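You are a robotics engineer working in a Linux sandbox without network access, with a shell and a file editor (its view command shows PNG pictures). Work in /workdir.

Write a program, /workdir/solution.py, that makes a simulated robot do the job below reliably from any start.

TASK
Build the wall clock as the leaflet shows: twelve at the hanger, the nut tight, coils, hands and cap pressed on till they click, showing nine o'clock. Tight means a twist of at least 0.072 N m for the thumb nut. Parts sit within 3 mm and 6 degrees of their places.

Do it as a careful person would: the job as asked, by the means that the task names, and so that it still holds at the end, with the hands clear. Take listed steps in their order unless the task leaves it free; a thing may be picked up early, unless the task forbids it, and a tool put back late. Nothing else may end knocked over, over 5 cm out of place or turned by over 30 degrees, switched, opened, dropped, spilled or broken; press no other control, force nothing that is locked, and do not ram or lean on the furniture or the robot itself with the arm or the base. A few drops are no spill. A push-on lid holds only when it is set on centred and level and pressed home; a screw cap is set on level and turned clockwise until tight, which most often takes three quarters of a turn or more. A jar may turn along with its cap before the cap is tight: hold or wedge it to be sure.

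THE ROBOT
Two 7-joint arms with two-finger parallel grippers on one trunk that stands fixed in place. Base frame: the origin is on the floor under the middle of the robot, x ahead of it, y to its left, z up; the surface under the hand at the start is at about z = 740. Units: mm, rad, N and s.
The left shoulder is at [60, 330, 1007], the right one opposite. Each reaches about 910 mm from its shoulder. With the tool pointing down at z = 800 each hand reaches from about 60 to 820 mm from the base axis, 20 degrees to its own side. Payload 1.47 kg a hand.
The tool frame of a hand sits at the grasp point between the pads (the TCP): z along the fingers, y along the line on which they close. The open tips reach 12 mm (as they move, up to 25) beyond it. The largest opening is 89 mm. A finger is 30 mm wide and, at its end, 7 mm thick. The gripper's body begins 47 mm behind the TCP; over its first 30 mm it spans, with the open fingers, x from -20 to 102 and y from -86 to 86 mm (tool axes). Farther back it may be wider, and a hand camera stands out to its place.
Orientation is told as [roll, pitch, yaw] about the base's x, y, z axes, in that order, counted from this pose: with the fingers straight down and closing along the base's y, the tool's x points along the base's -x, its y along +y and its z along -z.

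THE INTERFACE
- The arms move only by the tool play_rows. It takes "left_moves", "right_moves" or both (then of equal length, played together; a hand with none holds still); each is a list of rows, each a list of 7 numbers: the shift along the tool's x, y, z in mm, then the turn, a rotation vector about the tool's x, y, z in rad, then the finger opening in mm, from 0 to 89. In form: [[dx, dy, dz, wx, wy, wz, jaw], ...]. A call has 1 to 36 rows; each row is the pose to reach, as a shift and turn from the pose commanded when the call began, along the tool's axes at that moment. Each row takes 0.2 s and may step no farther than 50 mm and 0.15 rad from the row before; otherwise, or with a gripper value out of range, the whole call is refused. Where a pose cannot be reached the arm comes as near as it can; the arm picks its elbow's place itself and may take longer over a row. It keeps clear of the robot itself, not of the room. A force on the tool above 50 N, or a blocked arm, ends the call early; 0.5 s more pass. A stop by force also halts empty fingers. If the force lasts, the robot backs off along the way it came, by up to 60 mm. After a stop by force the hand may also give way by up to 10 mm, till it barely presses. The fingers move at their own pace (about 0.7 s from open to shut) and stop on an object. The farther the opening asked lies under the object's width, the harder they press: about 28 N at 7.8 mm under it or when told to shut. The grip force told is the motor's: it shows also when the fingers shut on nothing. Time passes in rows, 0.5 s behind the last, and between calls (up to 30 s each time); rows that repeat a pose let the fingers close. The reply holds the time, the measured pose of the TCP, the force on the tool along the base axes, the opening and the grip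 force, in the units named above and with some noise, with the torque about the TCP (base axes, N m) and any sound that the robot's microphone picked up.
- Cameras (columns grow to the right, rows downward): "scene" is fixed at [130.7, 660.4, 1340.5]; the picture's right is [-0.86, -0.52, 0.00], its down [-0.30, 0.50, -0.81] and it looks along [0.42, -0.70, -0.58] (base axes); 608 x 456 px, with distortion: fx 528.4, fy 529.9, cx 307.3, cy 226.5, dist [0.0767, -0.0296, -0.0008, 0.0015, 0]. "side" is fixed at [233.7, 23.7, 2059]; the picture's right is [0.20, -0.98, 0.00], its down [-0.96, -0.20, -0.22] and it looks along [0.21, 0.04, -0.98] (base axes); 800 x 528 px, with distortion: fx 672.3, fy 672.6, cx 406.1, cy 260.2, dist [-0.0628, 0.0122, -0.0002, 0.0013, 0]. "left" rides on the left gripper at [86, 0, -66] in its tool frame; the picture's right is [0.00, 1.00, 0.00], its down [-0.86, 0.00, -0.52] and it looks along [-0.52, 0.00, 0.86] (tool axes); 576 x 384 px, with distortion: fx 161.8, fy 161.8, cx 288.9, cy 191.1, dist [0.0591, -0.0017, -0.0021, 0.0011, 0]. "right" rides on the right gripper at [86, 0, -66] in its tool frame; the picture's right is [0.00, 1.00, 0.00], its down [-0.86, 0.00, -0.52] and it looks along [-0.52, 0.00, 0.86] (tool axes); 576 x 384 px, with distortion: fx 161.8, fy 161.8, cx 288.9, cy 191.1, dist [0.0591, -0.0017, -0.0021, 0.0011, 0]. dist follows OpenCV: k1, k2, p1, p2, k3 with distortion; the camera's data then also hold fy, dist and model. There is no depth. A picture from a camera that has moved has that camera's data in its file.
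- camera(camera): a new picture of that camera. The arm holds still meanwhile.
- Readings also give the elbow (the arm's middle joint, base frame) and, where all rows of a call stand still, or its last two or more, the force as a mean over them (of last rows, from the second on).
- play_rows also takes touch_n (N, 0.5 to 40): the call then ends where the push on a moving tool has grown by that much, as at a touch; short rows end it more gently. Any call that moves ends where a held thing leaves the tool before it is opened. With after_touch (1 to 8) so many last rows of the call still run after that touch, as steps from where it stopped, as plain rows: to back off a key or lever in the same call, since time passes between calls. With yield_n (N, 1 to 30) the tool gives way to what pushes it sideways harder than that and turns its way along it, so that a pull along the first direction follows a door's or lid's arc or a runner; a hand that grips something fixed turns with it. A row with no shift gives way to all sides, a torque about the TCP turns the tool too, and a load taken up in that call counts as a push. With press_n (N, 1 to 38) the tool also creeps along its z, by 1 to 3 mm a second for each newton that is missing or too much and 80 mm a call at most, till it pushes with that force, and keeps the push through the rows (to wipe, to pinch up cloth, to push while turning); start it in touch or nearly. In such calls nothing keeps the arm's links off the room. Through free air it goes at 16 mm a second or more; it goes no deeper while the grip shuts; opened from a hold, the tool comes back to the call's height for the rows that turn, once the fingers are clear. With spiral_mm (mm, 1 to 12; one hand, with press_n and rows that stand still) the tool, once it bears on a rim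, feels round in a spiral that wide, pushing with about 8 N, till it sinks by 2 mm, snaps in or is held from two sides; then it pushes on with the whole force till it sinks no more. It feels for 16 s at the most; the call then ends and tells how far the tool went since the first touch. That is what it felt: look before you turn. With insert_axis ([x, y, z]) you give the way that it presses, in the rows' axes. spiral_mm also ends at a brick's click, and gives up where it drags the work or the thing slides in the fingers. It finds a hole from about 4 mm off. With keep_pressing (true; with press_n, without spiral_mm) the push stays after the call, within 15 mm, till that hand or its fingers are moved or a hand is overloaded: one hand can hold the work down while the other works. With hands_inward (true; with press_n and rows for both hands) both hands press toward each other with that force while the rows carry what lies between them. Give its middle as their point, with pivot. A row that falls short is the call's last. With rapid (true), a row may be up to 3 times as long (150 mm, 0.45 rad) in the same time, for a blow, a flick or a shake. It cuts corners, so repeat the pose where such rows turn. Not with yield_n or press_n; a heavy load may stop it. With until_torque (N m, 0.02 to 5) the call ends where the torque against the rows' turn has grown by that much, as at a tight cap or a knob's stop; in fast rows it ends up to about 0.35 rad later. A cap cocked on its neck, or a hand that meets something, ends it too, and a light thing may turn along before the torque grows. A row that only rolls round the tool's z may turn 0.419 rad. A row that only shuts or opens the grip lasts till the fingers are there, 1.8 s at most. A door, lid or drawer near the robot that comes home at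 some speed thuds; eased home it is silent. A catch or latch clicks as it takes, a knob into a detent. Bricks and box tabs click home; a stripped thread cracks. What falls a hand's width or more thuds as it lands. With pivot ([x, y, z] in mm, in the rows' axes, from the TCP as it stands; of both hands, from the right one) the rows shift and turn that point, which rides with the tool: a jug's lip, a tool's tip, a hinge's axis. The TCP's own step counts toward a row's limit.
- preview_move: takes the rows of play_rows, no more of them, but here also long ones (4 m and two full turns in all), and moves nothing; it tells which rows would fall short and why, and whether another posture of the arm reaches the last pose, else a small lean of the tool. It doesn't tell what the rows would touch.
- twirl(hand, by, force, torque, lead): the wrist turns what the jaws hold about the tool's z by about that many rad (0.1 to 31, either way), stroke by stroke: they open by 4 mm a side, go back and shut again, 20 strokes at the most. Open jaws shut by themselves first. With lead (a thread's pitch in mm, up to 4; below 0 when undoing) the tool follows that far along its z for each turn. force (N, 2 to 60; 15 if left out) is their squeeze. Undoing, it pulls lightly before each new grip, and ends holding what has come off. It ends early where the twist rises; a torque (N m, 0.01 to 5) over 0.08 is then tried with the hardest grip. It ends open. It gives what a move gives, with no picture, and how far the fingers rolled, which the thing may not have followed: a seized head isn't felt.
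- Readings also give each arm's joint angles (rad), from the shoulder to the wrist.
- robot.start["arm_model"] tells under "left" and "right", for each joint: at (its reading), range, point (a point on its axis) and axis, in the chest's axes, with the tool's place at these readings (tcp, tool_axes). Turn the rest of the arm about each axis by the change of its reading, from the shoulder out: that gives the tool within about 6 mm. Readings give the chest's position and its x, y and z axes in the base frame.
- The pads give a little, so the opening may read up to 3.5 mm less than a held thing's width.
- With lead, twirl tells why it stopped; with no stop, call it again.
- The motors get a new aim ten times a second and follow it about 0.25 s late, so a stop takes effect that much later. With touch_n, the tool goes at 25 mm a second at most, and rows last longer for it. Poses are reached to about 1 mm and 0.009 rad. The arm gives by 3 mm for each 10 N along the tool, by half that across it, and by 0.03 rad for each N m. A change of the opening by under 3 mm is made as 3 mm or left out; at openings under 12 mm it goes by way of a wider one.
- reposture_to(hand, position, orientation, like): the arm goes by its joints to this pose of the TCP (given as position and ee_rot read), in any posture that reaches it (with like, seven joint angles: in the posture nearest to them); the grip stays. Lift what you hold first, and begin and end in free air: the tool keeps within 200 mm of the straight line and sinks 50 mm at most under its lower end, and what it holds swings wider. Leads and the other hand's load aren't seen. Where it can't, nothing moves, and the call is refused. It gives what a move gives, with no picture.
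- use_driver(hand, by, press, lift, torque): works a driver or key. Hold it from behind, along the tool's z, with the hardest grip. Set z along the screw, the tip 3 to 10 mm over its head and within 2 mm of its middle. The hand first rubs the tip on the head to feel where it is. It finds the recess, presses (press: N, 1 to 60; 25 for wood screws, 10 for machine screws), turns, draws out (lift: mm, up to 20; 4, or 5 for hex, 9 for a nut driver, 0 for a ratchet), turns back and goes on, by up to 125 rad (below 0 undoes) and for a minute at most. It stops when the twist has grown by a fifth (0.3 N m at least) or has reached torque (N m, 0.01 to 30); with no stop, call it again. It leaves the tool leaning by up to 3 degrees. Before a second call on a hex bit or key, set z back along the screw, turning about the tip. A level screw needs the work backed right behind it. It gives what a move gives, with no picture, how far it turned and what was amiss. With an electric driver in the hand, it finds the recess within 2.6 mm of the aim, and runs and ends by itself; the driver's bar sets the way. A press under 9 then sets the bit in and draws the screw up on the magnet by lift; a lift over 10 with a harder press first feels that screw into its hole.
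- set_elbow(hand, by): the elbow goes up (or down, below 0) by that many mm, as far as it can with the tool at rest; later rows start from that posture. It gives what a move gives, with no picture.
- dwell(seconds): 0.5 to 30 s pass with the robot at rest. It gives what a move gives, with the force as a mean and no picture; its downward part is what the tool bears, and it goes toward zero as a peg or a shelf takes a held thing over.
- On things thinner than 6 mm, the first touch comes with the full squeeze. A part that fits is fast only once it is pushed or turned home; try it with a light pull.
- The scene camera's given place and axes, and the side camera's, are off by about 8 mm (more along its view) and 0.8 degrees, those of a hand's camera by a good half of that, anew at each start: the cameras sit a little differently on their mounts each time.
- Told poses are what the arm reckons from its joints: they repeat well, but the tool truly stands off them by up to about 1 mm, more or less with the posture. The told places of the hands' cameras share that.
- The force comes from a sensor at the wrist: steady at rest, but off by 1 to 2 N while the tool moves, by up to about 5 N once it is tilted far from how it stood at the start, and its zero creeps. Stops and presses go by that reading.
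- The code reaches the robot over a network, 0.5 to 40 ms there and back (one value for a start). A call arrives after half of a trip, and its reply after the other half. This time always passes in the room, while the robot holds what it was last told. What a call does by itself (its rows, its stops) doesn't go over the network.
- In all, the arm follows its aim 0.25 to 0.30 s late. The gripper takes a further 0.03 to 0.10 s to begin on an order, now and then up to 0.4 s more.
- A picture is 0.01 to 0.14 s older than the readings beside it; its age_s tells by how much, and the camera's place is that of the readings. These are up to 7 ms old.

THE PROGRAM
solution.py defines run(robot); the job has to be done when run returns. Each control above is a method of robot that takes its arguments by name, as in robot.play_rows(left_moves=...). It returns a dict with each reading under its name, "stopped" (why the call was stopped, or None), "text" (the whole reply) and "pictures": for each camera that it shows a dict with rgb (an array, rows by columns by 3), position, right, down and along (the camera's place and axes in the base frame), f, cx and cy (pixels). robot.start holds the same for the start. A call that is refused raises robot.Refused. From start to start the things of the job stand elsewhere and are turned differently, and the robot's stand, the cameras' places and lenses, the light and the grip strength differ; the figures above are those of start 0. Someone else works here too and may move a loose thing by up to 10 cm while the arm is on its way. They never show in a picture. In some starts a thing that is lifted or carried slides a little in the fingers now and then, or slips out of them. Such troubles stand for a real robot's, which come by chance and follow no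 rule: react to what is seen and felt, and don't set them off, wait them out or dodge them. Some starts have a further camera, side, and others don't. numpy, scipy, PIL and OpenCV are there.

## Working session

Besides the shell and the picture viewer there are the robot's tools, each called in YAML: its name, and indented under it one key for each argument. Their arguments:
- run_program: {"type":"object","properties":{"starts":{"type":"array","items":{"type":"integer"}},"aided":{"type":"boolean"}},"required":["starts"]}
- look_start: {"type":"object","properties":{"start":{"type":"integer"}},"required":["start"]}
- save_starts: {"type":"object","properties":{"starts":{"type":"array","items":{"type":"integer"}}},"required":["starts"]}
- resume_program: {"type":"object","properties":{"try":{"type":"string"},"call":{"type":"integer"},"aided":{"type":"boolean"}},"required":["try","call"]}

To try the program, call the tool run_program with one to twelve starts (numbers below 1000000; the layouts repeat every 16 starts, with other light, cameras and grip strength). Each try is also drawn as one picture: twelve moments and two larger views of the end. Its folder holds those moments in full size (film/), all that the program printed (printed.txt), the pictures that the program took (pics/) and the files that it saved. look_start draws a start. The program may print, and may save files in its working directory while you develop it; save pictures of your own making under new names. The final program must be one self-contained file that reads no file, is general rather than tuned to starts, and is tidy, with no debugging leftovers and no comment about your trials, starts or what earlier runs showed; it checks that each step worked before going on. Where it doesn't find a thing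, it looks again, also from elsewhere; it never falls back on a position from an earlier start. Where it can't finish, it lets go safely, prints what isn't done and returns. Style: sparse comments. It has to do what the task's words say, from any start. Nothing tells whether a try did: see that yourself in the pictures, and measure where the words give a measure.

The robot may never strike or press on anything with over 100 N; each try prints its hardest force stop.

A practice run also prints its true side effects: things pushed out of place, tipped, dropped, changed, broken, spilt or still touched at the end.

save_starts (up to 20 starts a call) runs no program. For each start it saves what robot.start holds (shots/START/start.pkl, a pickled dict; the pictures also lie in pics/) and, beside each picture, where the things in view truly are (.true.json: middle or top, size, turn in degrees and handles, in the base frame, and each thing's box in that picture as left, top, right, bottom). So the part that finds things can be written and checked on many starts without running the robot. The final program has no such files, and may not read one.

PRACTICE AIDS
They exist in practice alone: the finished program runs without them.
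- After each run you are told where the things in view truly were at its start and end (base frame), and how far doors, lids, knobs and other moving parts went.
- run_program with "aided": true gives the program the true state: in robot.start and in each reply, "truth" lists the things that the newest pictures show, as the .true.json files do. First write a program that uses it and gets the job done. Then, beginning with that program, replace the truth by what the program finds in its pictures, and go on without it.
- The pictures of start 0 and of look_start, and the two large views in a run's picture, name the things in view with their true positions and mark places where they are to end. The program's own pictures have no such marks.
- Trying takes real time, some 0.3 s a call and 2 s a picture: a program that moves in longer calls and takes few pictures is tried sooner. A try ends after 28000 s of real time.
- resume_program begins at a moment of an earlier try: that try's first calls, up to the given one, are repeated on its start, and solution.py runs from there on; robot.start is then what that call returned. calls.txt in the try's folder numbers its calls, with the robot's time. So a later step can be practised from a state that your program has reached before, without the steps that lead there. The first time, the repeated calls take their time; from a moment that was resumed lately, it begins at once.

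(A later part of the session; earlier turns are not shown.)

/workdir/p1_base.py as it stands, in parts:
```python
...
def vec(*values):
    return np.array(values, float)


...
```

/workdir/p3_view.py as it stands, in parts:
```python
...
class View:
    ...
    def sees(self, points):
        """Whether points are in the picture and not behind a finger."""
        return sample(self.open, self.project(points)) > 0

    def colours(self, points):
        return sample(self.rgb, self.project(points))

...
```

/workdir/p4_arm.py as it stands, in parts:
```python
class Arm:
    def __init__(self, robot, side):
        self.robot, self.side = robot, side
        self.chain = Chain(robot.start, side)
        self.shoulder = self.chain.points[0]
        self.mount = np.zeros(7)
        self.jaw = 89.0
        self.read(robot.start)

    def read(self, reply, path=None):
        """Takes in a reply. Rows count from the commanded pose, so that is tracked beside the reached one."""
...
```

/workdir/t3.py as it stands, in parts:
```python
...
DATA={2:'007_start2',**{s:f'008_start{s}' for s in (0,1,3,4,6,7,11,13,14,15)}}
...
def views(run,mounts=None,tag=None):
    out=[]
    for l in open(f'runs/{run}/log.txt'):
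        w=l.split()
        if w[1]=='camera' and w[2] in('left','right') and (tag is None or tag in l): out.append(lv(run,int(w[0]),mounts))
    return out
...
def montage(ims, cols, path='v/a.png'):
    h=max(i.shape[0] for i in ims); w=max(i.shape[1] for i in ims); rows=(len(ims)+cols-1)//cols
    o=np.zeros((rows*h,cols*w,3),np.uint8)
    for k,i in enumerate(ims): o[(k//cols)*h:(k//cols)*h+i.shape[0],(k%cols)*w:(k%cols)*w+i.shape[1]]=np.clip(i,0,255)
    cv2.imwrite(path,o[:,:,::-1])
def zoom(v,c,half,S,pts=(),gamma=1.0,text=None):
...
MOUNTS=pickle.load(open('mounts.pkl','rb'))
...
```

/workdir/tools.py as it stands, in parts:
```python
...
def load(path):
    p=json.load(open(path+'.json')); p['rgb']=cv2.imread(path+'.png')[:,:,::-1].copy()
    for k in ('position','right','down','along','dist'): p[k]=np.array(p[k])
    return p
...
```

```bash
cd /workdir && cat e4.py e2.py e3.py cal1.py s6.py; ls runs; ls shots/0 shots/0/pics; cat film.py
```

```text
def run(robot):
    setup(robot)
    c = C(truth('thumb nut')); c[:2] += [0.3, -0.2]
    for name, off, a, tilt in (('hour hand', 12.5, 90, 0), ('minute hand', 20, 0, 25), ('pearl cap', 0, 0, 0)):
        t = truth(name, cam='scene'); foot = t['foot_top_z'][0]
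        d = rad(t['yaw']) + (math.pi if name == 'hour hand' else math.pi / 2)
        if name == 'pearl cap': d = 0
        hub = C(t) - off * heading(d); hub[2] = foot
        R = tool_axes(d, rad(-tilt))
        if L.chain.posture(hub + 25 * UP, R) is None: R = tool_axes(d, rad(tilt))
        print(L.chain.posture(hub + 25 * UP, R), R[:, 2])
        corner = -15 * np.sign(-R[2, 0]) * R[:, 0] if tilt else 0
        low = hub + UP * 1.0 + (heading(d) * 3 if tilt else 0)
        p = low - R[:, 2] * tip_depth(13) + (-R[:, 0] * 12 * np.sign(-R[2, 0]) if tilt else 0)
        L.travel(p + 20 * UP, R, jaw=26); L.move(p, step=5, touch_n=4); L.move(jaw=0, hold=2); say('gripped'); shot(name)
        T = spin(UP * (rad(a) - d)); R2 = T @ R; off = T @ (L.p - hub)
        q = vec(c[0], c[1], 809) + off
        L.travel(q + 5 * UP, R2, height=870); shot('over'); truth(name)
        L.move(q - 22 * UP, step=1.5, touch_n=3); say('touch'); print('foot', (L.p - off)); truth(name)
        for f in (8, 14, 20, 26):
            L.move(L.aim - 12 * UP, step=1, touch_n=f); say(f'push {f}'); print('foot', (L.p - off)); truth(name)
            if 'snap' in L.reply['text'] or 'click' in L.reply['text']: break
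        L.move(jaw=L.width + 8, hold=2); L.move(L.p + 50 * UP); shot('after'); truth(name)
    L.travel(vec(c[0]-30, c[1], 860), tool_axes(0), jaw=80); shot('end')
    L.travel(vec(c[0]-30, c[1]-30, 850), tool_axes(rad(-90), rad(-20)), jaw=80); shot('end')

def run(robot):
    L, Rr = Arm(robot, 'left'), Arm(robot, 'right')
    np.set_printoptions(precision=2, suppress=True, linewidth=150)
    T = robot.start['truth']
    get = lambda n: [t for t in T if t['name'] == n]
    C = lambda t: np.array(t['centre'], float)
    case = C(get('clock case')[0]) - vec(13, 0, 0); face = C(get('pink clock face')[0])
    home = {'left': vec(430, 360, 950), 'right': vec(330, -330, 950)}
    for A in (Rr, L):
        A.reposture(home[A.side], tool_axes(0), A.chain.posture(home[A.side], tool_axes(0)))
    def shot(tag):
        robot.tag = tag; L.look()
    def truth(name, near=None):
        r = robot.camera(camera='left')
        print('   ', name, [(t['centre'], t['yaw'], t['tilt'], t['foot_top_z']) for t in r['truth'] if t['name'] == name and (near is None or np.linalg.norm((C(t)-near)[:2]) < 30)])
    def say(tag):
        print(tag, L.p, L.force, L.width, [l for l in L.reply['text'].split('\n') if not l.startswith(('t:', 'left_', 'right_', 'chest', 'left joints', 'right joints'))])
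    m = get('clock movement')[0]; c = C(m)
    az = rad(m['yaw']); R = tool_axes(az)
    p = vec(c[0], c[1], 752 + 10 + tip_depth(56))
    L.travel(p + 30 * UP, R, jaw=80)
    L.move(p, step=15); L.move(jaw=0, hold=2)
    R = tool_axes(rad(-90)); q = vec(case[0] - 8, case[1], p[2] + 8)
    L.travel(q + 20 * UP, R, height=870)
    L.move(q - 3 * UP, step=2, touch_n=4); say('bay')
    L.move(jaw=66, hold=2); L.move(q + 70 * UP); truth('clock movement')
    g = rad(-50 + 90)
    R = tool_axes(g - rad(90)); p = face + 76 * heading(g); p[2] = 767 + tip_depth(10)
    L.travel(p + 30 * UP, R, jaw=26)
    L.move(p, step=10); L.move(jaw=0, hold=2)
    L.move(p + 60 * UP, step=10)
    R = tool_axes(0); q = vec(case[0], case[1] + 76, p[2] + 14)
    L.travel(q + 40 * UP, R, height=870); truth('pink clock face')
    L.move(q + 17 * UP, step=5)
    L.move(hold=2, press_n=6, spiral_mm=3); say('face'); print(q); truth('pink clock face')
    L.move(jaw=20, hold=2); L.move(q + 70 * UP); shot('left'); truth('pink clock face'); truth('clock movement')
    for k, t in enumerate(get('hour coil')):
        c = C(t); foot = t['foot_top_z'][0]; a = k * math.pi / 2
        az = 0 if k != 0 else math.pi / 2
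        R = tool_axes(rad(20)); p = vec(c[0], c[1], foot + 2 + tip_depth(22)) - 7 * heading(rad(20))
        L.travel(p + 20 * UP, R, jaw=36); L.move(p, step=10); L.move(jaw=0, hold=2); say('coil gripped')
        R = tool_axes(a); q = case + 53 * heading(a); q[2] = p[2] - foot + 780
        L.travel(q + 12 * UP, R, height=870); shot('over pin'); truth('hour coil', q)
        L.move(hold=2, press_n=(10, 15, 20, 30)[k], spiral_mm=3); say('coil pressed'); print(q); truth('hour coil', q)
        L.move(jaw=28, hold=2); L.move(q + 50 * UP); truth('hour coil', q)
    t = get('thumb nut')[0]; c = C(t); foot = t['foot_top_z'][0]
    R = tool_axes(0); p = vec(c[0], c[1], foot + 1.5 + tip_depth(22))
    L.travel(p + 20 * UP, R, jaw=36); L.move(p, step=10); L.move(jaw=0, hold=2); say('nut gripped')
    q = vec(case[0], case[1], p[2] - foot + 780)
    L.travel(q + 35 * UP, R, height=870); shot('over shaft'); L.move(q + 13 * UP, step=2, touch_n=3); say('nut'); print(q); truth('thumb nut')
    L.move(hold=2, press_n=6, spiral_mm=3); say('nut set'); truth('thumb nut')
    for k in range(3):
        L.read(robot.twirl(hand='left', by=12, force=20, torque=0.12, lead=1.0)); L.jaw = L.width; say('twirl'); truth('thumb nut')
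    L.move(L.p + 50 * UP); shot('after')

def run(robot):
    L = Arm(robot, 'left')
    np.set_printoptions(precision=2, suppress=True, linewidth=150)
    p0, R = vec(450, 360, 880), tool_axes(0)
    L.reposture(p0, R, L.chain.posture(p0, R))
    cmd = p0.copy(); rng = np.random.default_rng(0)
    def go(rows, **kw):
        nonlocal cmd
        r = robot.play_rows(left_moves=[[*map(float, R.T @ d), 0, 0, 0, 30] for d in rows], **kw); L.read(r); cmd = cmd + rows[-1]
        return L.p - cmd
    print('first', L.p - cmd)
    for size in (0.05, 0.2, 0.5, 1, 2, 5, 20):
        e = []
        for k in range(10):
            d = unit(rng.normal(size=3)) * size; e.append(go([d]))
        e = np.array(e); print(size, 'mean', e.mean(0), 'sd', e.std(0), 'step sd', np.diff(e, axis=0).std(0))
    for k in range(4):
        a = go([vec(0, 0, 0)]); b = go([vec(0, 0, 0)] * 3, press_n=3); print('press', a, b, L.reply['stopped'], L.reply['t'], L.reply['text'].split('\n')[-1][:300])
        cmd[2] = L.p[2]; go([UP * (880 - cmd[2]) * s for s in (0.33, 0.66, 1)])
    for k in range(3):
        a = go([vec(0, 0, 0)]); b = go([vec(0, 0, 0)] * 3, press_n=10, spiral_mm=3); print('spiral', a, b, L.reply['stopped'], L.reply['t'], L.reply['text'].split('\n')[-1][:300])
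        cmd[2] = L.p[2]; go([UP * (880 - cmd[2]) * s for s in (0.33, 0.66, 1)])
    print(L.reply.keys())
exec(open('/workdir/t3.py').read())
c0=pickle.load(open('cal0.pkl','rb'))
SEG=[((-15,0,-20),(-15,0,-7),(1,0,0)),((-10,0,-1.5),(9,0,-1.5),(0,0,1)),((16,3,-3.5),(16,5.5,-3.5),(0,0,1)),((16,6.7,-5),(16,6.7,-13),(0,1,0))]
D={}
for s,run in DATA.items():
    D[s]=dict(face=views(run,tag='face'),fing=[v for v in views(run,tag='fingers') if v.side=='left'])
    x=c0[s]; D[s]['m']=np.r_[x[:3],LENS_AXES@x[3:6]/100]; D[s]['f']=Body('dial',x[6:9]-4*UP,spin(UP*x[9]))
    for v in D[s]['face']+D[s]['fing']: v.edge_offsets(vec(0,0,0)[None],UP[None],1); v.tensor=v.tensor.astype(np.float16)
g=np.zeros(8+3)  # per segment: offset along given dir, offset in y (closing); hole radii, ring radius
S=list(D); N=10*len(S)+len(g)
for it,reach in enumerate((2,1.5,1,1,0.8)):
    A=[];b=[];W=[];K=[]
    for i,s in enumerate(S):
        d=D[s]
        for v in d['face']+d['fing']:
            v.set_mount(d['m']); t16=v.tensor; v.tensor=t16.astype(np.float32)
            def add(P,T,ex,w,kind):
                m,off,sc,cl=v.edge_offsets(P,T,reach)
                J=np.zeros((len(P),N)); J[:,10*i:10*i+3]=-m@v.tool; J[:,10*i+3:10*i+6]=-np.cross(P-v.place,m)@v.tool
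                ex(J,m); A.append(J*sc[:,None]); b.append(off*sc); W.append(w*cl/(1+(off*sc/reach*2)**2)); K.extend([kind]*len(P))
            if v.tag=='face':
                f=d['f']
                for k,h in enumerate([vec(0,0,0)]+PINS):
                    c=f.world(h*(1+g[10]/60)+4*UP); uv=v.project(c)
                    if not(20<uv[0]<556 and 20<uv[1]<215): continue
                    r=circle(c,(3.5+g[8]) if k else 4.2+g[9],gap=1.0); P=r[:,:3]
                    def ex(J,m):
                        J[:,10*i+6:10*i+9]=m; J[:,10*i+9]=np.cross(P-f.p,m)[:,2]; J[:,N-3+(k==0)]=(m*unit(P-c)).sum(1)
                        if k: J[:,N-1]=m@unit(c-f.world(4*UP))
                    add(P,r[:,3:],ex,0.3,'hole')
            else:
                for sg in (1,-1):
                    for k,(a,e,dr) in enumerate(SEG):
                        r=line(a,e,1.0); fl=vec(1,sg,1); dr=vec(*dr)
                        P=v.tcp+((r[:,:3]+[0,v.jaw/2+g[4+k],tip_depth(v.jaw)]+g[k]*dr)*fl)@v.tool.T
                        def ex(J,m): J[:,N-11+k]=m@v.tool@(dr*fl); J[:,N-7+k]=m@v.tool@vec(0,sg,0)
                        add(P,(r[:,3:]*fl)@v.tool.T,ex,1,'f%d'%k)
            v.tensor=t16
    A=np.vstack(A);b=np.concatenate(b);W=np.concatenate(W);K=np.array(K)
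    H=A.T@(A*W[:,None]); r=A.T@(W*b)
    for i,s in enumerate(S):
        H[10*i+8,10*i+8]+=0.3; r[10*i+8]+=0.3*(762-D[s]['f'].p[2])
    for k in range(11): H[N-11+k,N-11+k]+=0.3; r[N-11+k]-=0.3*g[k]
    x=np.linalg.solve(H,r); g+=x[N-11:]
    for i,s in enumerate(S):
        d=D[s]; d['m']=d['m']+x[10*i:10*i+6]; d['f'].p+=x[10*i+6:10*i+9]; d['f'].axes=spin(UP*x[10*i+9])@d['f'].axes
    res=b-A@x
    print(it,g,{k:(round(np.median(np.abs(res[K==k])),2)) for k in sorted(set(K))})
for s in S:
    d=D[s]; t=[t for v in d['face'] for t in v.truth if t['name']=='pink clock face'][0]
    print(s,d['m']*[1,1,1,100,100,100],d['f'].p-[*t['centre'][:2],762],round(math.degrees(bearing(d['f'].axes[:,0])),2))
pickle.dump({s:D[s]['m'] for s in S},open('cal1.pkl','wb'))
exec(open('/workdir/t3.py').read())
ims=[]; rows=[]
for s in DATA:
    vs=views(DATA[s],MOUNTS[s],'survey'); T={}
    for v in vs:
        for t in v.truth: T[(t['name'],tuple(t['centre']))]=t
    T=list(T.values()); g=lambda n:[t for t in T if t['name']==n][0]
    board=Body('board',(*g('green work board')['centre'][:2],752)); c=board.p-vec(35,0,0)
    keep=[Body('x',c,solids=[Tube(88,0,26),box((70,106),(-22,22),(0,24))]),Body('x',board.p+vec(0,195,0),solids=[Tube(82,0,24)]),true_body(g('clock movement'))]
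    t0=time.time()
    plan=Plan(board.p,0,(-350,185),(-450,150),1.5,lambda P:np.where(board.distance(P*[1,1,0]+[0,0,746])<0,756,745))
    spots,stand=find_spots(plan,vs,keep); ims.append(np.dstack([stand*600]*3))
    parts=[t for t in T if t['name'] in KIND and t['name']!='clock movement']; hit=set(); fal=[]
    for sp in spots:
        d=[np.linalg.norm((sp.p-t['centre'])[:2]) for t in parts]; k=int(np.argmin(d))
        if d[k]<(28 if 'hand' in parts[k]['name'] else 12): hit.add(k); rows.append((KIND[parts[k]['name']],parts[k]['foot_top_z'][0]>750,d[k],sp.strength,*sp.features.values()))
        else: fal.append((*(sp.p-board.p)[:2].round().astype(int).tolist(),round(float(sp.strength),2)))
    print(s,round(time.time()-t0,1),'missed',[(t['name'],t['centre']) for k,t in enumerate(parts) if k not in hit],'false',fal)
print('d strength',list(spots[0].features))
for k in ('coil','nut','cap','hour','minute'):
    for on in (0,1):
        a=np.array([r[2:] for r in rows if r[0]==k and r[1]==on])
        if len(a): print(k,on,len(a),a.min(0),a.max(0))
montage(ims[:6],3)
002_start0
003_start0
004_start0
005_start0
006_start0
007_start2
008_start0
008_start1
008_start11
008_start13
008_start14
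008_start15
008_start3
008_start4
008_start6
008_start7
009_start10
010_start10
011_start10
012_start10
013_start10
shots/0:
pics
start.pkl

shots/0/pics:
000_left.json
000_left.png
000_left.true.json
000_right.json
000_right.png
000_right.true.json
000_scene.json
000_scene.png
000_scene.true.json
000_side.json
000_side.png
000_side.true.json
from t2 import *
import sys
run=sys.argv[1]; lo,hi=int(sys.argv[2]),int(sys.argv[3]); box=eval(sys.argv[4]) if len(sys.argv)>4 else (60,330,120,460); S=float(sys.argv[5]) if len(sys.argv)>5 else 1
ims=[]
for f in sorted(glob.glob(f'runs/{run}/c[0-9]*.pkl')):
    n=int(re.search(r'c(\d+)\.pkl',f)[1])
    if not lo<=n<=hi: continue
    r=pickle.load(open(f,'rb')); k=list(r['pictures'])[0]
    if k not in('left','right'): continue
    im=cv2.resize(np.ascontiguousarray(r['pictures'][k]['rgb'][box[0]:box[1],box[2]:box[3]]),None,fx=S,fy=S,interpolation=cv2.INTER_CUBIC)
    cv2.putText(im,f"{n} {r['tag']}"[:34],(3,12),0,0.42,(255,255,0),1); ims.append(im)
montage(ims,max(1,min(len(ims),1400//ims[0].shape[1])))
```

View /workdir/start0/pics/000_scene.png

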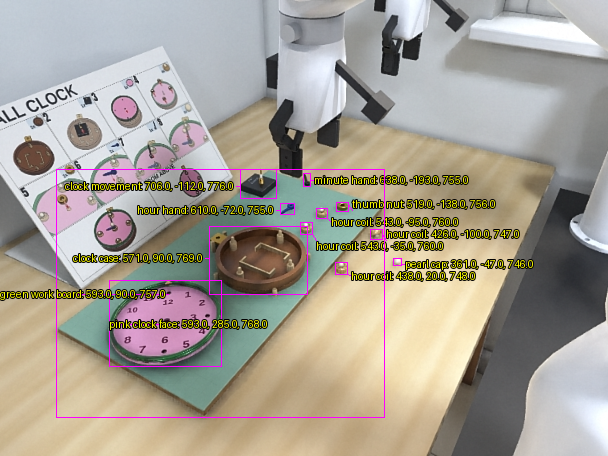

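View /workdir/start0/pics/000_left.png

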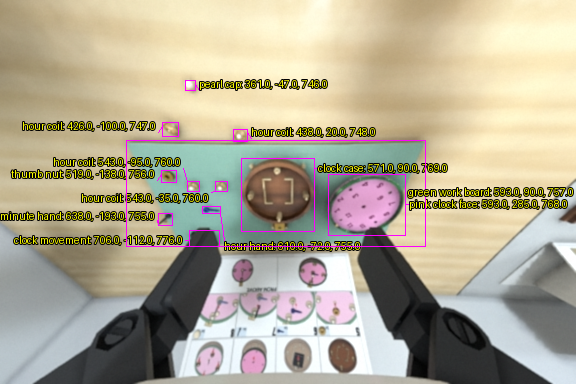

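```bash
cd /workdir && cat > lay.py <<'E'
import json,glob,numpy as np
for s in range(16):
    T={}
    for f in glob.glob(f'shots/{s}/pics/*.true.json'):
        d=json.load(open(f)); d=d if isinstance(d,list) else d.get('things',d)
        for t in d: T[(t['name'],tuple(t['centre']))]=t
    T=list(T.values()); b=[t for t in T if t['name']=='green work board'][0]['centre']
    print(s,'board',b[:2],' | '.join('%s %d,%d,%d y%d%s'%(t['name'].split()[-1 if t['name'].split()[-1] not in('hand',) else 0][:4],*t['centre'],t['yaw'],' T%d'%t['tilt'] if t['tilt']>3 else '') for t in sorted(T,key=lambda t:t['name']) if t['name'] not in('green work board','clock case','pink clock face')))
E
python3 lay.py; python3 -c "
import json;print(open('shots/0/pics/000_left.true.json').read()[:1500])"; cat runs/013_start10/printed.txt | head -60
```

```text
0 board [593.0, 90.0] move 706,-112,776 y91 | coil 438,20,748 y-64 | coil 426,-100,747 y-155 T139 | coil 543,-35,760 y-90 | coil 543,-95,760 y-90 | hour 610,-72,755 y-98 | minu 638,-193,755 y-141 | cap 361,-47,746 y-148 | nut 519,-138,756 y101
1 board [593.0, 140.0] move 664,-41,776 y-80 | coil 431,25,748 y21 | coil 407,-21,748 y-117 | coil 535,25,760 y-141 | coil 543,-45,760 y-90 | hour 587,-19,755 y127 | minu 674,-149,751 y-51 T20 | cap 455,-81,758 y63 | nut 504,-164,744 y-23 T180
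2 board [593.0, 90.0] move 707,-38,776 y69 | coil 488,-35,760 y-90 | coil 458,-90,760 y149 | coil 543,-35,760 y-90 | coil 543,-95,760 y-90 | hour 669,-134,755 y19 | minu 587,-193,754 y-15 T27 | cap 441,-169,746 y109 T132 | nut 543,-155,756 y-90
3 board [693.0, 140.0] move 817,176,776 y-86 | coil 525,58,748 y79 | coil 532,-9,747 y-73 T139 | coil 632,11,760 y-135 | coil 643,-45,760 y-90 | hour 697,-7,755 y-92 | minu 741,-123,755 y-68 | cap 427,-25,746 y21 | nut 643,-105,756 y-90
4 board [593.0, 140.0] move 714,-14,776 y-5 | coil 420,-5,748 y-25 | coil 409,-71,748 y-153 | coil 543,15,760 y-90 | coil 543,-45,760 y-90 | hour 610,-22,755 y-98 | minu 665,-101,755 y-43 | cap 523,-155,746 y96 T92 | nut 543,-105,756 y-90
5 board [643.0, 140.0] move 760,-33,776 y41 | coil 470,106,748 y8 | coil 473,-34,748 y92 | coil 593,15,760 y-90 | coil 561,-37,760 y-33 | hour 660,-22,755 y-98 | minu 660,-93,755 y50 | cap 507,-99,758 y28 | nut 593,-105,756 y-90
6 board [643.0, 140.0] move 717,-24,776 y174 | coil 478,85,748 y75 | coil 517,-16,760 y160 | coil 563,20,760 y180 | coil 593,-45,760 y-90 | hour 660,-23,755 y-98 | minu 636,-101,755 y-149 | cap 552,-164,746 y-73 T67 | nut 593,-105,756 y-90
7 board [643.0, 140.0] move 765,51,776 y176 | coil 490,94,752 y118 T32 | coil 476,-33,748 y-98 | coil 574,31,760 y173 | coil 584,-11,760 y-67 | hour 632,-32,755 y-172 | minu 642,-106,755 y-41 | cap 380,-70,746 y10 | nut 584,-130,756 y29
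8 board [643.0, 140.0] move 733,7,776 y12 | coil 514,9,760 y-94 | coil 548,-71,760 y31 | coil 593,15,760 y-90 | coil 593,-45,760 y-90 | hour 631,-29,755 y94 | minu 738,-104,755 y-60 | cap 599,-179,746 y-72 | nut 593,-105,756 y-90
9 board [593.0, 90.0] move 680,-79,776 y113 | coil 436,-15,748 y-81 | coil 390,-83,748 y-65 | coil 506,-17,760 y-4 | coil 543,-95,760 y-90 | hour 610,-72,755 y-98 | minu 633,-153,755 y-84 | cap 331,-87,746 y-83 | nut 523,-160,756 y123
10 board [643.0, 140.0] move 763,160,776 y24 | coil 483,-9,748 y17 | coil 520,-52,760 y154 | coil 593,15,760 y-90 | coil 564,-40,760 y110 | hour 656,-41,755 y-41 | minu 686,-126,755 y-96 | cap 356,-45,746 y-52 | nut 548,-137,756 y-118
11 board [643.0, 40.0] move 754,-119,776 y29 | coil 473,-2,748 y-100 | coil 541,-106,760 y-50 | coil 593,-85,760 y-90 | coil 593,-145,760 y-90 | hour 655,-127,755 y68 | minu 617,-190,755 y110 | cap 470,-195,746 y88 T155 | nut 561,-216,756 y151
12 board [643.0, 90.0] move 775,119,776 y-2 | coil 509,-17,760 y-67 | coil 504,-93,760 y-172 | coil 574,-15,760 y-100 | coil 593,-95,760 y-90 | hour 638,-103,755 y77 | minu 752,-169,755 y-6 | cap 554,-148,758 y115 | nut 576,-183,756 y-27
13 board [593.0, 140.0] move 719,104,776 y-16 | coil 395,30,748 y113 | coil 440,-67,753 y-89 T35 | coil 543,15,760 y-90 | coil 543,-45,760 y-90 | hour 588,-7,755 y-135 | minu 663,-96,755 y-159 | cap 476,-154,746 y-106 | nut 543,-105,756 y-90
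14 board [643.0, 140.0] move 772,-14,776 y-9 | coil 538,15,760 y-90 | coil 552,-33,760 y8 | coil 593,15,760 y-90 | coil 593,-45,760 y-90 | hour 711,-50,755 y70 | minu 669,-148,752 y26 T23 | cap 490,-112,746 y-67 | nut 577,-85,756 y-77
15 board [593.0, 140.0] move 656,-66,776 y106 | coil 488,15,760 y-90 | coil 458,-27,760 y101 | coil 543,15,760 y-90 | coil 513,-45,760 y-120 | hour 587,-31,755 y-48 | minu 665,-147,745 y-98 T56 | cap 465,-81,758 y-56 | nut 543,-105,756 y-90
{"time_s": 0.0, "things": [{"name": "clock movement", "centre": [706.0, -112.0, 776.0], "size": [56.0, 56.0, 49.0], "yaw": 91.0, "tilt": 0, "foot_top_z": [752.0, 801.0], "box": [189, 230, 219, 246]}, {"name": "pink clock face", "centre": [593.0, 285.0, 768.0], "size": [160.0, 160.0, 13.0], "yaw": -140.0, "tilt": 0, "foot_top_z": [762.0, 775.0], "box": [328, 174, 405, 235]}, {"name": "hour coil", "centre": [438.0, 20.0, 748.0], "size": [22.0, 22.0, 16.0], "yaw": -64.0, "tilt": 0, "foot_top_z": [740.0, 756.0], "box": [233, 129, 247, 141]}, {"name": "hour coil", "centre": [426.0, -100.0, 747.0], "size": [22.0, 22.0, 16.0], "yaw": -155.0, "tilt": 139, "foot_top_z": [732.0, 763.0], "box": [162, 122, 178, 136]}, {"name": "hour coil", "centre": [543.0, -35.0, 760.0], "size": [22.0, 22.0, 16.0], "yaw": -90.0, "tilt": 0, "foot_top_z": [752.0, 768.0], "box": [215, 181, 227, 191]}, {"name": "hour coil", "centre": [543.0, -95.0, 760.0], "size": [22.0, 22.0, 16.0], "yaw": -90.0, "tilt": 0, "foot_top_z": [752.0, 768.0], "box": [187, 181, 199, 191]}, {"name": "thumb nut", "centre": [519.0, -138.0, 756.0], "size": [22.0, 21.0, 8.0], "yaw": 101.0, "tilt": 0, "foot_top_z": [752.0, 760.0], "box": [161, 170, 176, 182]}, {"name": "hour hand", "centre": [610.0, -72.0, 755.0], "size": [39.0, 14.0, 7.0], "yaw": -98.0, "tilt": 0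, "foot_top_z": [752.0, 759.0], "box": [202, 206, 220, 213]}, {"name": "minute hand", "centre": [638.0, -193.0, 755.0], "size": [12.0, 52.0, 7.0], "yaw": -141.0, "tilt": 0, "f
    thumb nut [([606.0, 141.0, 784.0], -134.0, 0, [780.0, 788.0])]
    hour hand [([656.0, -41.0, 755.0], -41.0, 0, [752.0, 759.0])]
None [ 0.  0. -1.]
gripped 345.0 [665.  -49.2 777.6] [-0.1  0.5  0.4] [-0.08, -0.02, 0.0] 14.0 []
    hour hand [([608.0, 154.0, 818.0], -99.0, 1, [814.0, 822.0])]
touch 362.2 [606.2 141.1 815.2] [0.1 0.  1. ] [-0.02, 0.01, 0.0] 13.6 ["stopped in row 19 (left hand): the force on the tool changed by as much as was asked; the commanded pose now lies on the row's line, as far along as the tool got"]
foot [606.48 140.77 789.6 ]
    hour hand [([608.0, 153.0, 794.0], -99.0, 1, [790.0, 797.0])]
push 8 364.1 [606.4 141.1 815.2] [-0.2  0.1  1.3] [-0.01, 0.0, 0.0] 13.6 ["stopped in row 7 (left hand): the force on the tool changed by as much as was asked; the commanded pose now lies on the row's line, as far along as the tool got"]
foot [606.68 140.77 789.6 ]
    hour hand [([608.0, 153.0, 794.0], -99.0, 1, [790.0, 797.0])]
push 14 366.7 [606.5 141.1 815.2] [ 0.  -0.1  1.3] [-0.02, 0.04, 0.01] 13.6 ["stopped in row 10 (left hand): the force on the tool changed by as much as was asked; the commanded pose now lies on the row's line, as far along as the tool got"]
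foot [606.78 140.77 789.6 ]
    hour hand [([608.0, 153.0, 794.0], -99.0, 1, [790.0, 797.0])]
push 20 369.7 [606.9 140.4 813.8] [-7.8  2.8 19. ] [0.03, 0.18, 0.02] 13.6 ['heard: snap']
foot [607.18 140.07 788.2 ]
    hour hand [([609.0, 153.0, 793.0], -99.0, 0, [789.0, 796.0])]
    hour hand [([609.0, 153.0, 793.0], -99.0, 0, [789.0, 796.0])]
    minute hand [([686.0, -126.0, 755.0], -96.0, 0, [752.0, 759.0])]
[ 0.69  1.02 -0.    1.17 -0.41  0.62  0.88] [ 0.42 -0.04 -0.91]
gripped 380.9 [ 669.6 -125.   780.8] [-1.4  0.4  3.6] [-0.08, -0.04, -0.03] 12.0 []
    minute hand [([629.0, 137.0, 817.0], -96.0, 0, [814.0, 821.0])]
touch 386.7 [611.3 139.9 837.6] [-1.   0.5  1. ] [-0.09, -0.08, -0.03] 12.0 ["stopped in row 6 (left hand): the force on the tool changed by as much as was asked; the commanded pose now lies on the row's line, as far along as the tool got"]
foot [607.71 140.62 808.8 ]
    minute hand [([629.0, 137.0, 813.0], -96.0, 0, [809.0, 816.0])]
push 8 388.5 [611.6 139.7 837.6] [-1.   0.6  0.9] [-0.1, -0.1, -0.03] 12.0 ["stopped in row 7 (left hand): the force on the tool changed by as much as was asked; the commanded pose now lies on the row's line, as far along as the tool got"]
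foot [608.01 140.42 808.8 ]
    minute hand [([629.0, 137.0, 813.0], -96.0, 0, [809.0, 816.0])]
push 14 391.4 [612.5 139.8 836.1] [-0.6  0.7  0.4] [-0.1, -0.06, -0.04] 11.6 ["stopped in row 12 (left hand): the force on the tool changed by as much as was asked; the commanded pose now lies on the row's line, as far along as the tool got"]
foot [608.91 140.52 807.3 ]
    minute hand [([628.0, 134.0, 805.0], -107.0, 23, [791.0, 818.0])]
push 20 394.4 [614.9 138.8 833.5] [-1.4  1.6 12.2] [-0.03, 0.08, -0.03] 11.2 []
foot [611.31 139.52 804.7 ]
    minute hand [([629.0, 131.0, 801.0], -109.0, 29, [785.0, 817.0])]
push 26 397.4 [616.4 138.8 821.8] [ 1.5  1.4 10.8] [-0.15, -0.21, -0.07] 11.2 []
foot [612.81 139.52 793.  ]
    minute hand [([631.0, 130.0, 792.0], -113.0, 23, [779.0, 806.0])]
    minute hand [([631.0, 130.0, 792.0], -116.0, 20, [780.0, 805.0])]
    pearl cap [([356.0, -45.0, 746.0], -52.0, 0, [740.0, 751.0])]
[ 0.9   0.37 -0.    2.21 -0.    0.56  0.9 ] [ 0.  0. -1.]
gripped 408.7 [357.2 -45.4 765.7] [0.1 0.  0.6] [-0.02, -0.01, 0.0] 12.8 []
    pearl cap [([608.0, 141.0, 820.0], -52.0, 0, [814.0, 825.0])]
touch 413.9 [608.5 140.1 834.4] [ 0.  -0.1  1.4] [-0.01, -0.01, 0.0] 12.8 ["stopped in row 7 (left hand): the force on the tool changed by as much as was asked; the commanded pose now lies on the row's line, as far along as the tool got"]
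foot [607.3 140.5 808.7]
    pearl cap [([608.0, 140.0, 815.0], -52.0, 0, [809.0, 820.0])]
push 8 416.0 [608.2 140.2 834.2] [ 0.5 -0.1  2.4] [-0.02, 0.01, 0.01] 12.8 ["stopped in row 8 (left hand): the force on the tool changed by as much as was asked; the commanded pose now lies on the row's line, as far along as the tool got"]
foot [607.  140.6 808.5]
    pearl cap [([608.0, 140.0, 814.0], -52.0, 0, [809.0, 820.0])]
push 14 418.9 [607.4 140.3 829.9] [-0.1 -0.2  0.7] [0.03, -0.04, 0.01] 12.8 ['heard: snap', "stopped in row 12 (left hand): the force on the tool changed by as much as was asked; the commanded pose now lies on the row's line, as far along as the tool got"]
foot [606.2 140.7 804.2]
    pearl cap [([607.0, 140.0, 810.0], -52.0, 1, [804.0, 816.0])]
    pearl cap [([607.0, 140.0, 810.0], -52.0, 0, [804.0, 816.0])]
```

```bash
cd /workdir && cat runs/010_start10/printed.txt | cut -c1-220; cat e1.py
```

```text
first [0.  0.3 0.4]
0.05 mean [0.21 0.25 0.28] sd [0.04 0.02 0.04] step sd [0.04 0.03 0.05]
0.2 mean [ 0.21  0.21 -0.12] sd [0.13 0.13 0.25] step sd [0.14 0.1  0.07]
0.5 mean [0.32 0.1  0.09] sd [0.39 0.26 0.34] step sd [0.42 0.28 0.3 ]
1 mean [ 0.1   0.19 -0.14] sd [0.33 0.28 0.28] step sd [0.54 0.47 0.45]
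2 mean [-0.09  0.01  0.18] sd [0.27 0.25 0.3 ] step sd [0.41 0.44 0.4 ]
5 mean [-0.19  0.15  0.35] sd [0.33 0.19 0.33] step sd [0.52 0.35 0.42]
20 mean [-0.3   0.04  0.22] sd [0.36 0.38 0.31] step sd [0.45 0.61 0.53]
press [ 0.04  0.14 -0.  ] [-1.16 -0.06 -3.7 ] None 59.5 chest axes: [[1.0, 0.0, 0.0], [0.0, 1.0, 0.0], [0.0, 0.0, 1.0]]
press [0.14 0.24 0.4 ] [-0.06  0.14 -2.9 ] None 62.5 chest axes: [[1.0, 0.0, 0.0], [0.0, 1.0, 0.0], [0.0, 0.0, 1.0]]
press [-0.56  0.14  0.1 ] [-0.26  0.14 -4.3 ] None 65.6 chest axes: [[1.0, 0.0, 0.0], [0.0, 1.0, 0.0], [0.0, 0.0, 1.0]]
press [-0.46  0.14  0.1 ] [-0.46  0.14 -3.3 ] None 68.7 chest axes: [[1.0, 0.0, 0.0], [0.0, 1.0, 0.0], [0.0, 0.0, 1.0]]
spiral [-0.56  0.14  0.1 ] [ -0.36   0.64 -80.1 ] None 83.2 chest axes: [[1.0, 0.0, 0.0], [0.0, 1.0, 0.0], [0.0, 0.0, 1.0]]
spiral [-0.56 -0.06  0.5 ] [ -0.56   0.34 -79.9 ] None 97.6 chest axes: [[1.0, 0.0, 0.0], [0.0, 1.0, 0.0], [0.0, 0.0, 1.0]]
spiral [-0.86  0.04  0.3 ] [ -0.76  -0.16 -80.1 ] None 112.1 chest axes: [[1.0, 0.0, 0.0], [0.0, 1.0, 0.0], [0.0, 0.0, 1.0]]
dict_keys(['stopped', 'text', 't', 'left_position', 'left_ee_rot', 'left_force', 'left_ft_torque', 'left_gripper_width', 'left_gripper_force', 'left_joint angles', 'left_elbow', 'right_position', 'right_ee_rot', 'right_f

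def cam_pose(cam, az, tilt):
    R = tool_axes(az, rad(tilt)); return cam - R @ LENS_PLACE, R
def run(robot):
    L, Rr = Arm(robot, 'left'), Arm(robot, 'right')
    T = robot.start['truth']; print(type(T), str(T)[:300])
    things = T['things'] if isinstance(T, dict) and 'things' in T else T
    get = lambda n: [np.array(t['centre'], float) for t in things if t['name'] == n]
    case = get('clock case')[0] - vec(13, 0, 0); face = get('pink clock face')[0]
    home = {'left': vec(330, 360, 950), 'right': vec(330, -330, 950)}
    for A in (Rr, L):
        A.reposture(home[A.side] + vec(100,0,0), tool_axes(0), A.chain.posture(home[A.side] + vec(100,0,0), tool_axes(0)))
    def shot(A, p, R, tag, direct=False):
        if A.chain.posture(p, R) is None: print('skip', tag); return
        if direct: A.move(p, R)
        else: A.travel(p, R)
        robot.tag = tag; A.look()
    for A, y in ((Rr, case[1] - 440), (L, case[1] + 380)):
        shot(A, vec(500, y, 800), tool_axes(0), 'fingers')
        A.move(jaw=30, hold=4); A.look(); A.move(jaw=89, hold=4)
    Rr.travel(home['right'], tool_axes(0))
    for az, tilt, dx, dy, h in ((0,0,60,0,135),(0,0,10,-50,135),(0,0,40,50,150),(-90,0,0,-60,135),(-130,0,-50,-50,135),(90,0,0,60,135),(100,-25,0,0,110),(0,-25,0,0,110),(-80,20,0,-120,150)):
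        shot(L, *cam_pose(vec(face[0]+dx, face[1]+dy, 766+h), rad(az), tilt), 'face')
    for az, tilt, dx, dy, h in ((-20,0,60,-20,135),(-110,0,-20,-60,135),(70,0,20,60,135)):
        shot(L, *cam_pose(vec(case[0]+dx, case[1]+dy, 776+h), rad(az), tilt), 'case')
    parts = [(t['name'], np.array(t['centre'], float)) for t in things if t['name'] in ('hour coil','thumb nut','hour hand','minute hand','pearl cap','clock movement')]
    mine = lambda A, c: (np.linalg.norm((c - L.shoulder)[:2]) < max(680, np.linalg.norm((c - Rr.shoulder)[:2]))) == (A is L)
    for A in (L, Rr):
        for dx, dy in (((40, 90), (-170, -20), (-170, -220)) if A is L else ((-110, -330), (30, -200), (70, -330))):
            az = rad(70) if A is L else rad(-80)
            shot(A, *cam_pose(vec(case[0]+dx, case[1]+dy, 950), az, 0), 'survey')
        for name, c in parts:
            if not mine(A, c): continue
            out = bearing(c - A.shoulder); far = np.linalg.norm((c - A.shoulder)[:2])
            base = c - heading(out) * max(0, far - 650)
            for k, (da, a, r) in enumerate(((0, 0, 55), (0, 120, 55), (0, -120, 55))):
                cam = base + r * heading(out + rad(a)); cam[2] = 862 if name != 'clock movement' else 880
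                shot(A, *cam_pose(cam, out + rad(a * 0.7), -22), (name, c.tolist()))
        A.travel(home[A.side], tool_axes(0))
```

```bash
cd /workdir && grep -h "camera left" runs/011_start10/log.txt runs/013_start10/log.txt | grep -v None | head -60 | tr '\n' ';'; cat > s9.py <<'E'
exec(open('/workdir/t3.py').read())
ims=[]
for run,tags in (('011_start10',('over pin','over shaft')),('013_start10',('hour hand','minute hand','pearl cap','over'))):
    last=None
    for v in views(run):
        if v.tag in tags and v.tag!=last or (v.tag=='over pin' and v.width if 0 else 0):
            ims.append(zoom(v,v.tcp+v.tool@vec(0,0,27),40,4,[],gamma=0.7,text=(v.n,v.tag)))
        last=v.tag
montage(ims,4)
E
python3 s9.py
```

```text
24 camera left left;25 camera left left;26 camera left left;31 camera left over pin;32 camera left over pin;34 camera left over pin;37 camera left over pin;42 camera left over pin;43 camera left over pin;45 camera left over pin;48 camera left over pin;54 camera left over pin;55 camera left over pin;57 camera left over pin;60 camera left over pin;66 camera left over pin;67 camera left over pin;69 camera left over pin;72 camera left over pin;77 camera left over shaft;79 camera left over shaft;81 camera left over shaft;83 camera left over shaft;85 camera left over shaft;87 camera left over shaft;89 camera left after;6 camera left hour hand;11 camera left over;12 camera left over;14 camera left over;16 camera left over;18 camera left over;20 camera left over;23 camera left after;24 camera left after;29 camera left minute hand;31 camera left over;32 camera left over;34 camera left over;36 camera left over;38 camera left over;40 camera left over;42 camera left over;45 camera left after;46 camera left after;53 camera left pearl cap;55 camera left over;56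 camera left over;58 camera left over;60 camera left over;62 camera left over;65 camera left after;66 camera left after;68 camera left end;70 camera left end;
```

View /workdir/v/a.png

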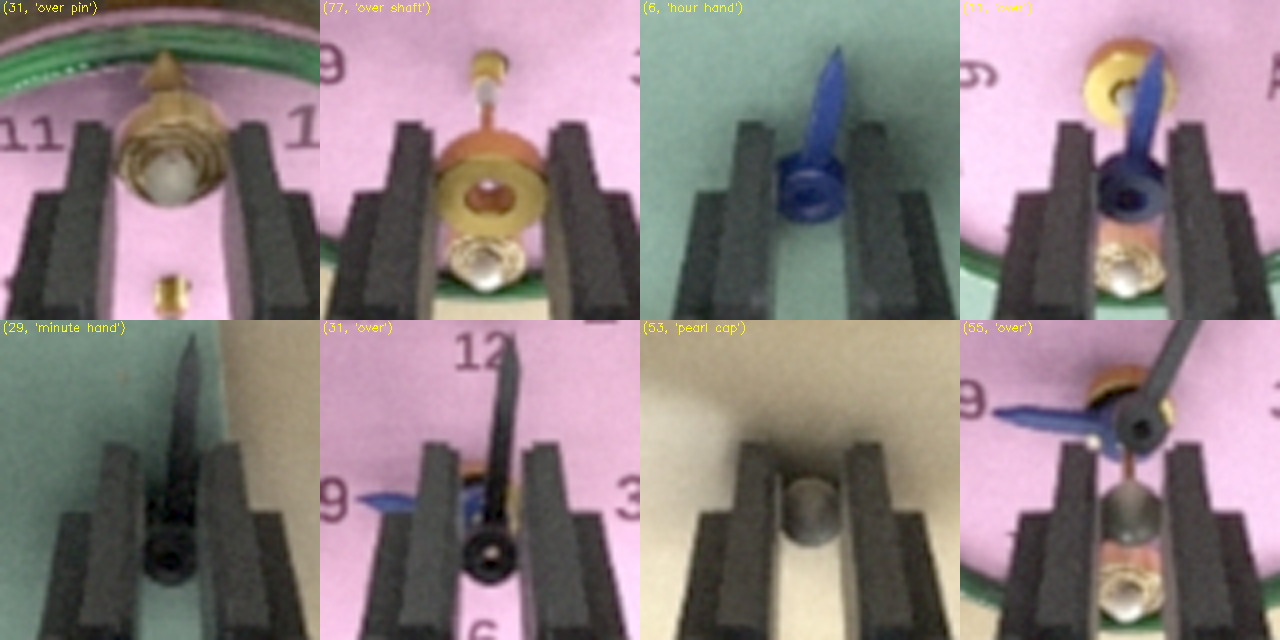

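```bash
cd /workdir
python3 - <<'E'
import re
s=open('p4_arm.py').read()
s=s.replace("self.mount = np.zeros(7)","self.mount = np.zeros(6)")
open('p4_arm.py','w').write(s)
E
cat > s10.py <<'E'
exec(open('/workdir/t3.py').read())
ims=[]
for s in (0,3,7,13):
    vs=views(DATA[s],MOUNTS[s],'face')
    f=[t for v in vs for t in v.truth if t['name']=='pink clock face'][0]
    c=vec(*f['centre'][:2],0)
    for v in (vs[0],vs[3],vs[5]):
        a=np.radians(np.arange(0,360,0.5))[None]; r=np.arange(84,56,-0.5)[:,None]
        P=np.stack([c[0]+r*np.cos(a),c[1]+r*np.sin(a),774+0*a*r],-1)
        ims.append(v.colours(P)*v.sees(P)[...,None])
montage(ims,2)
E
python3 s10.py
```

```text
(no output)
```

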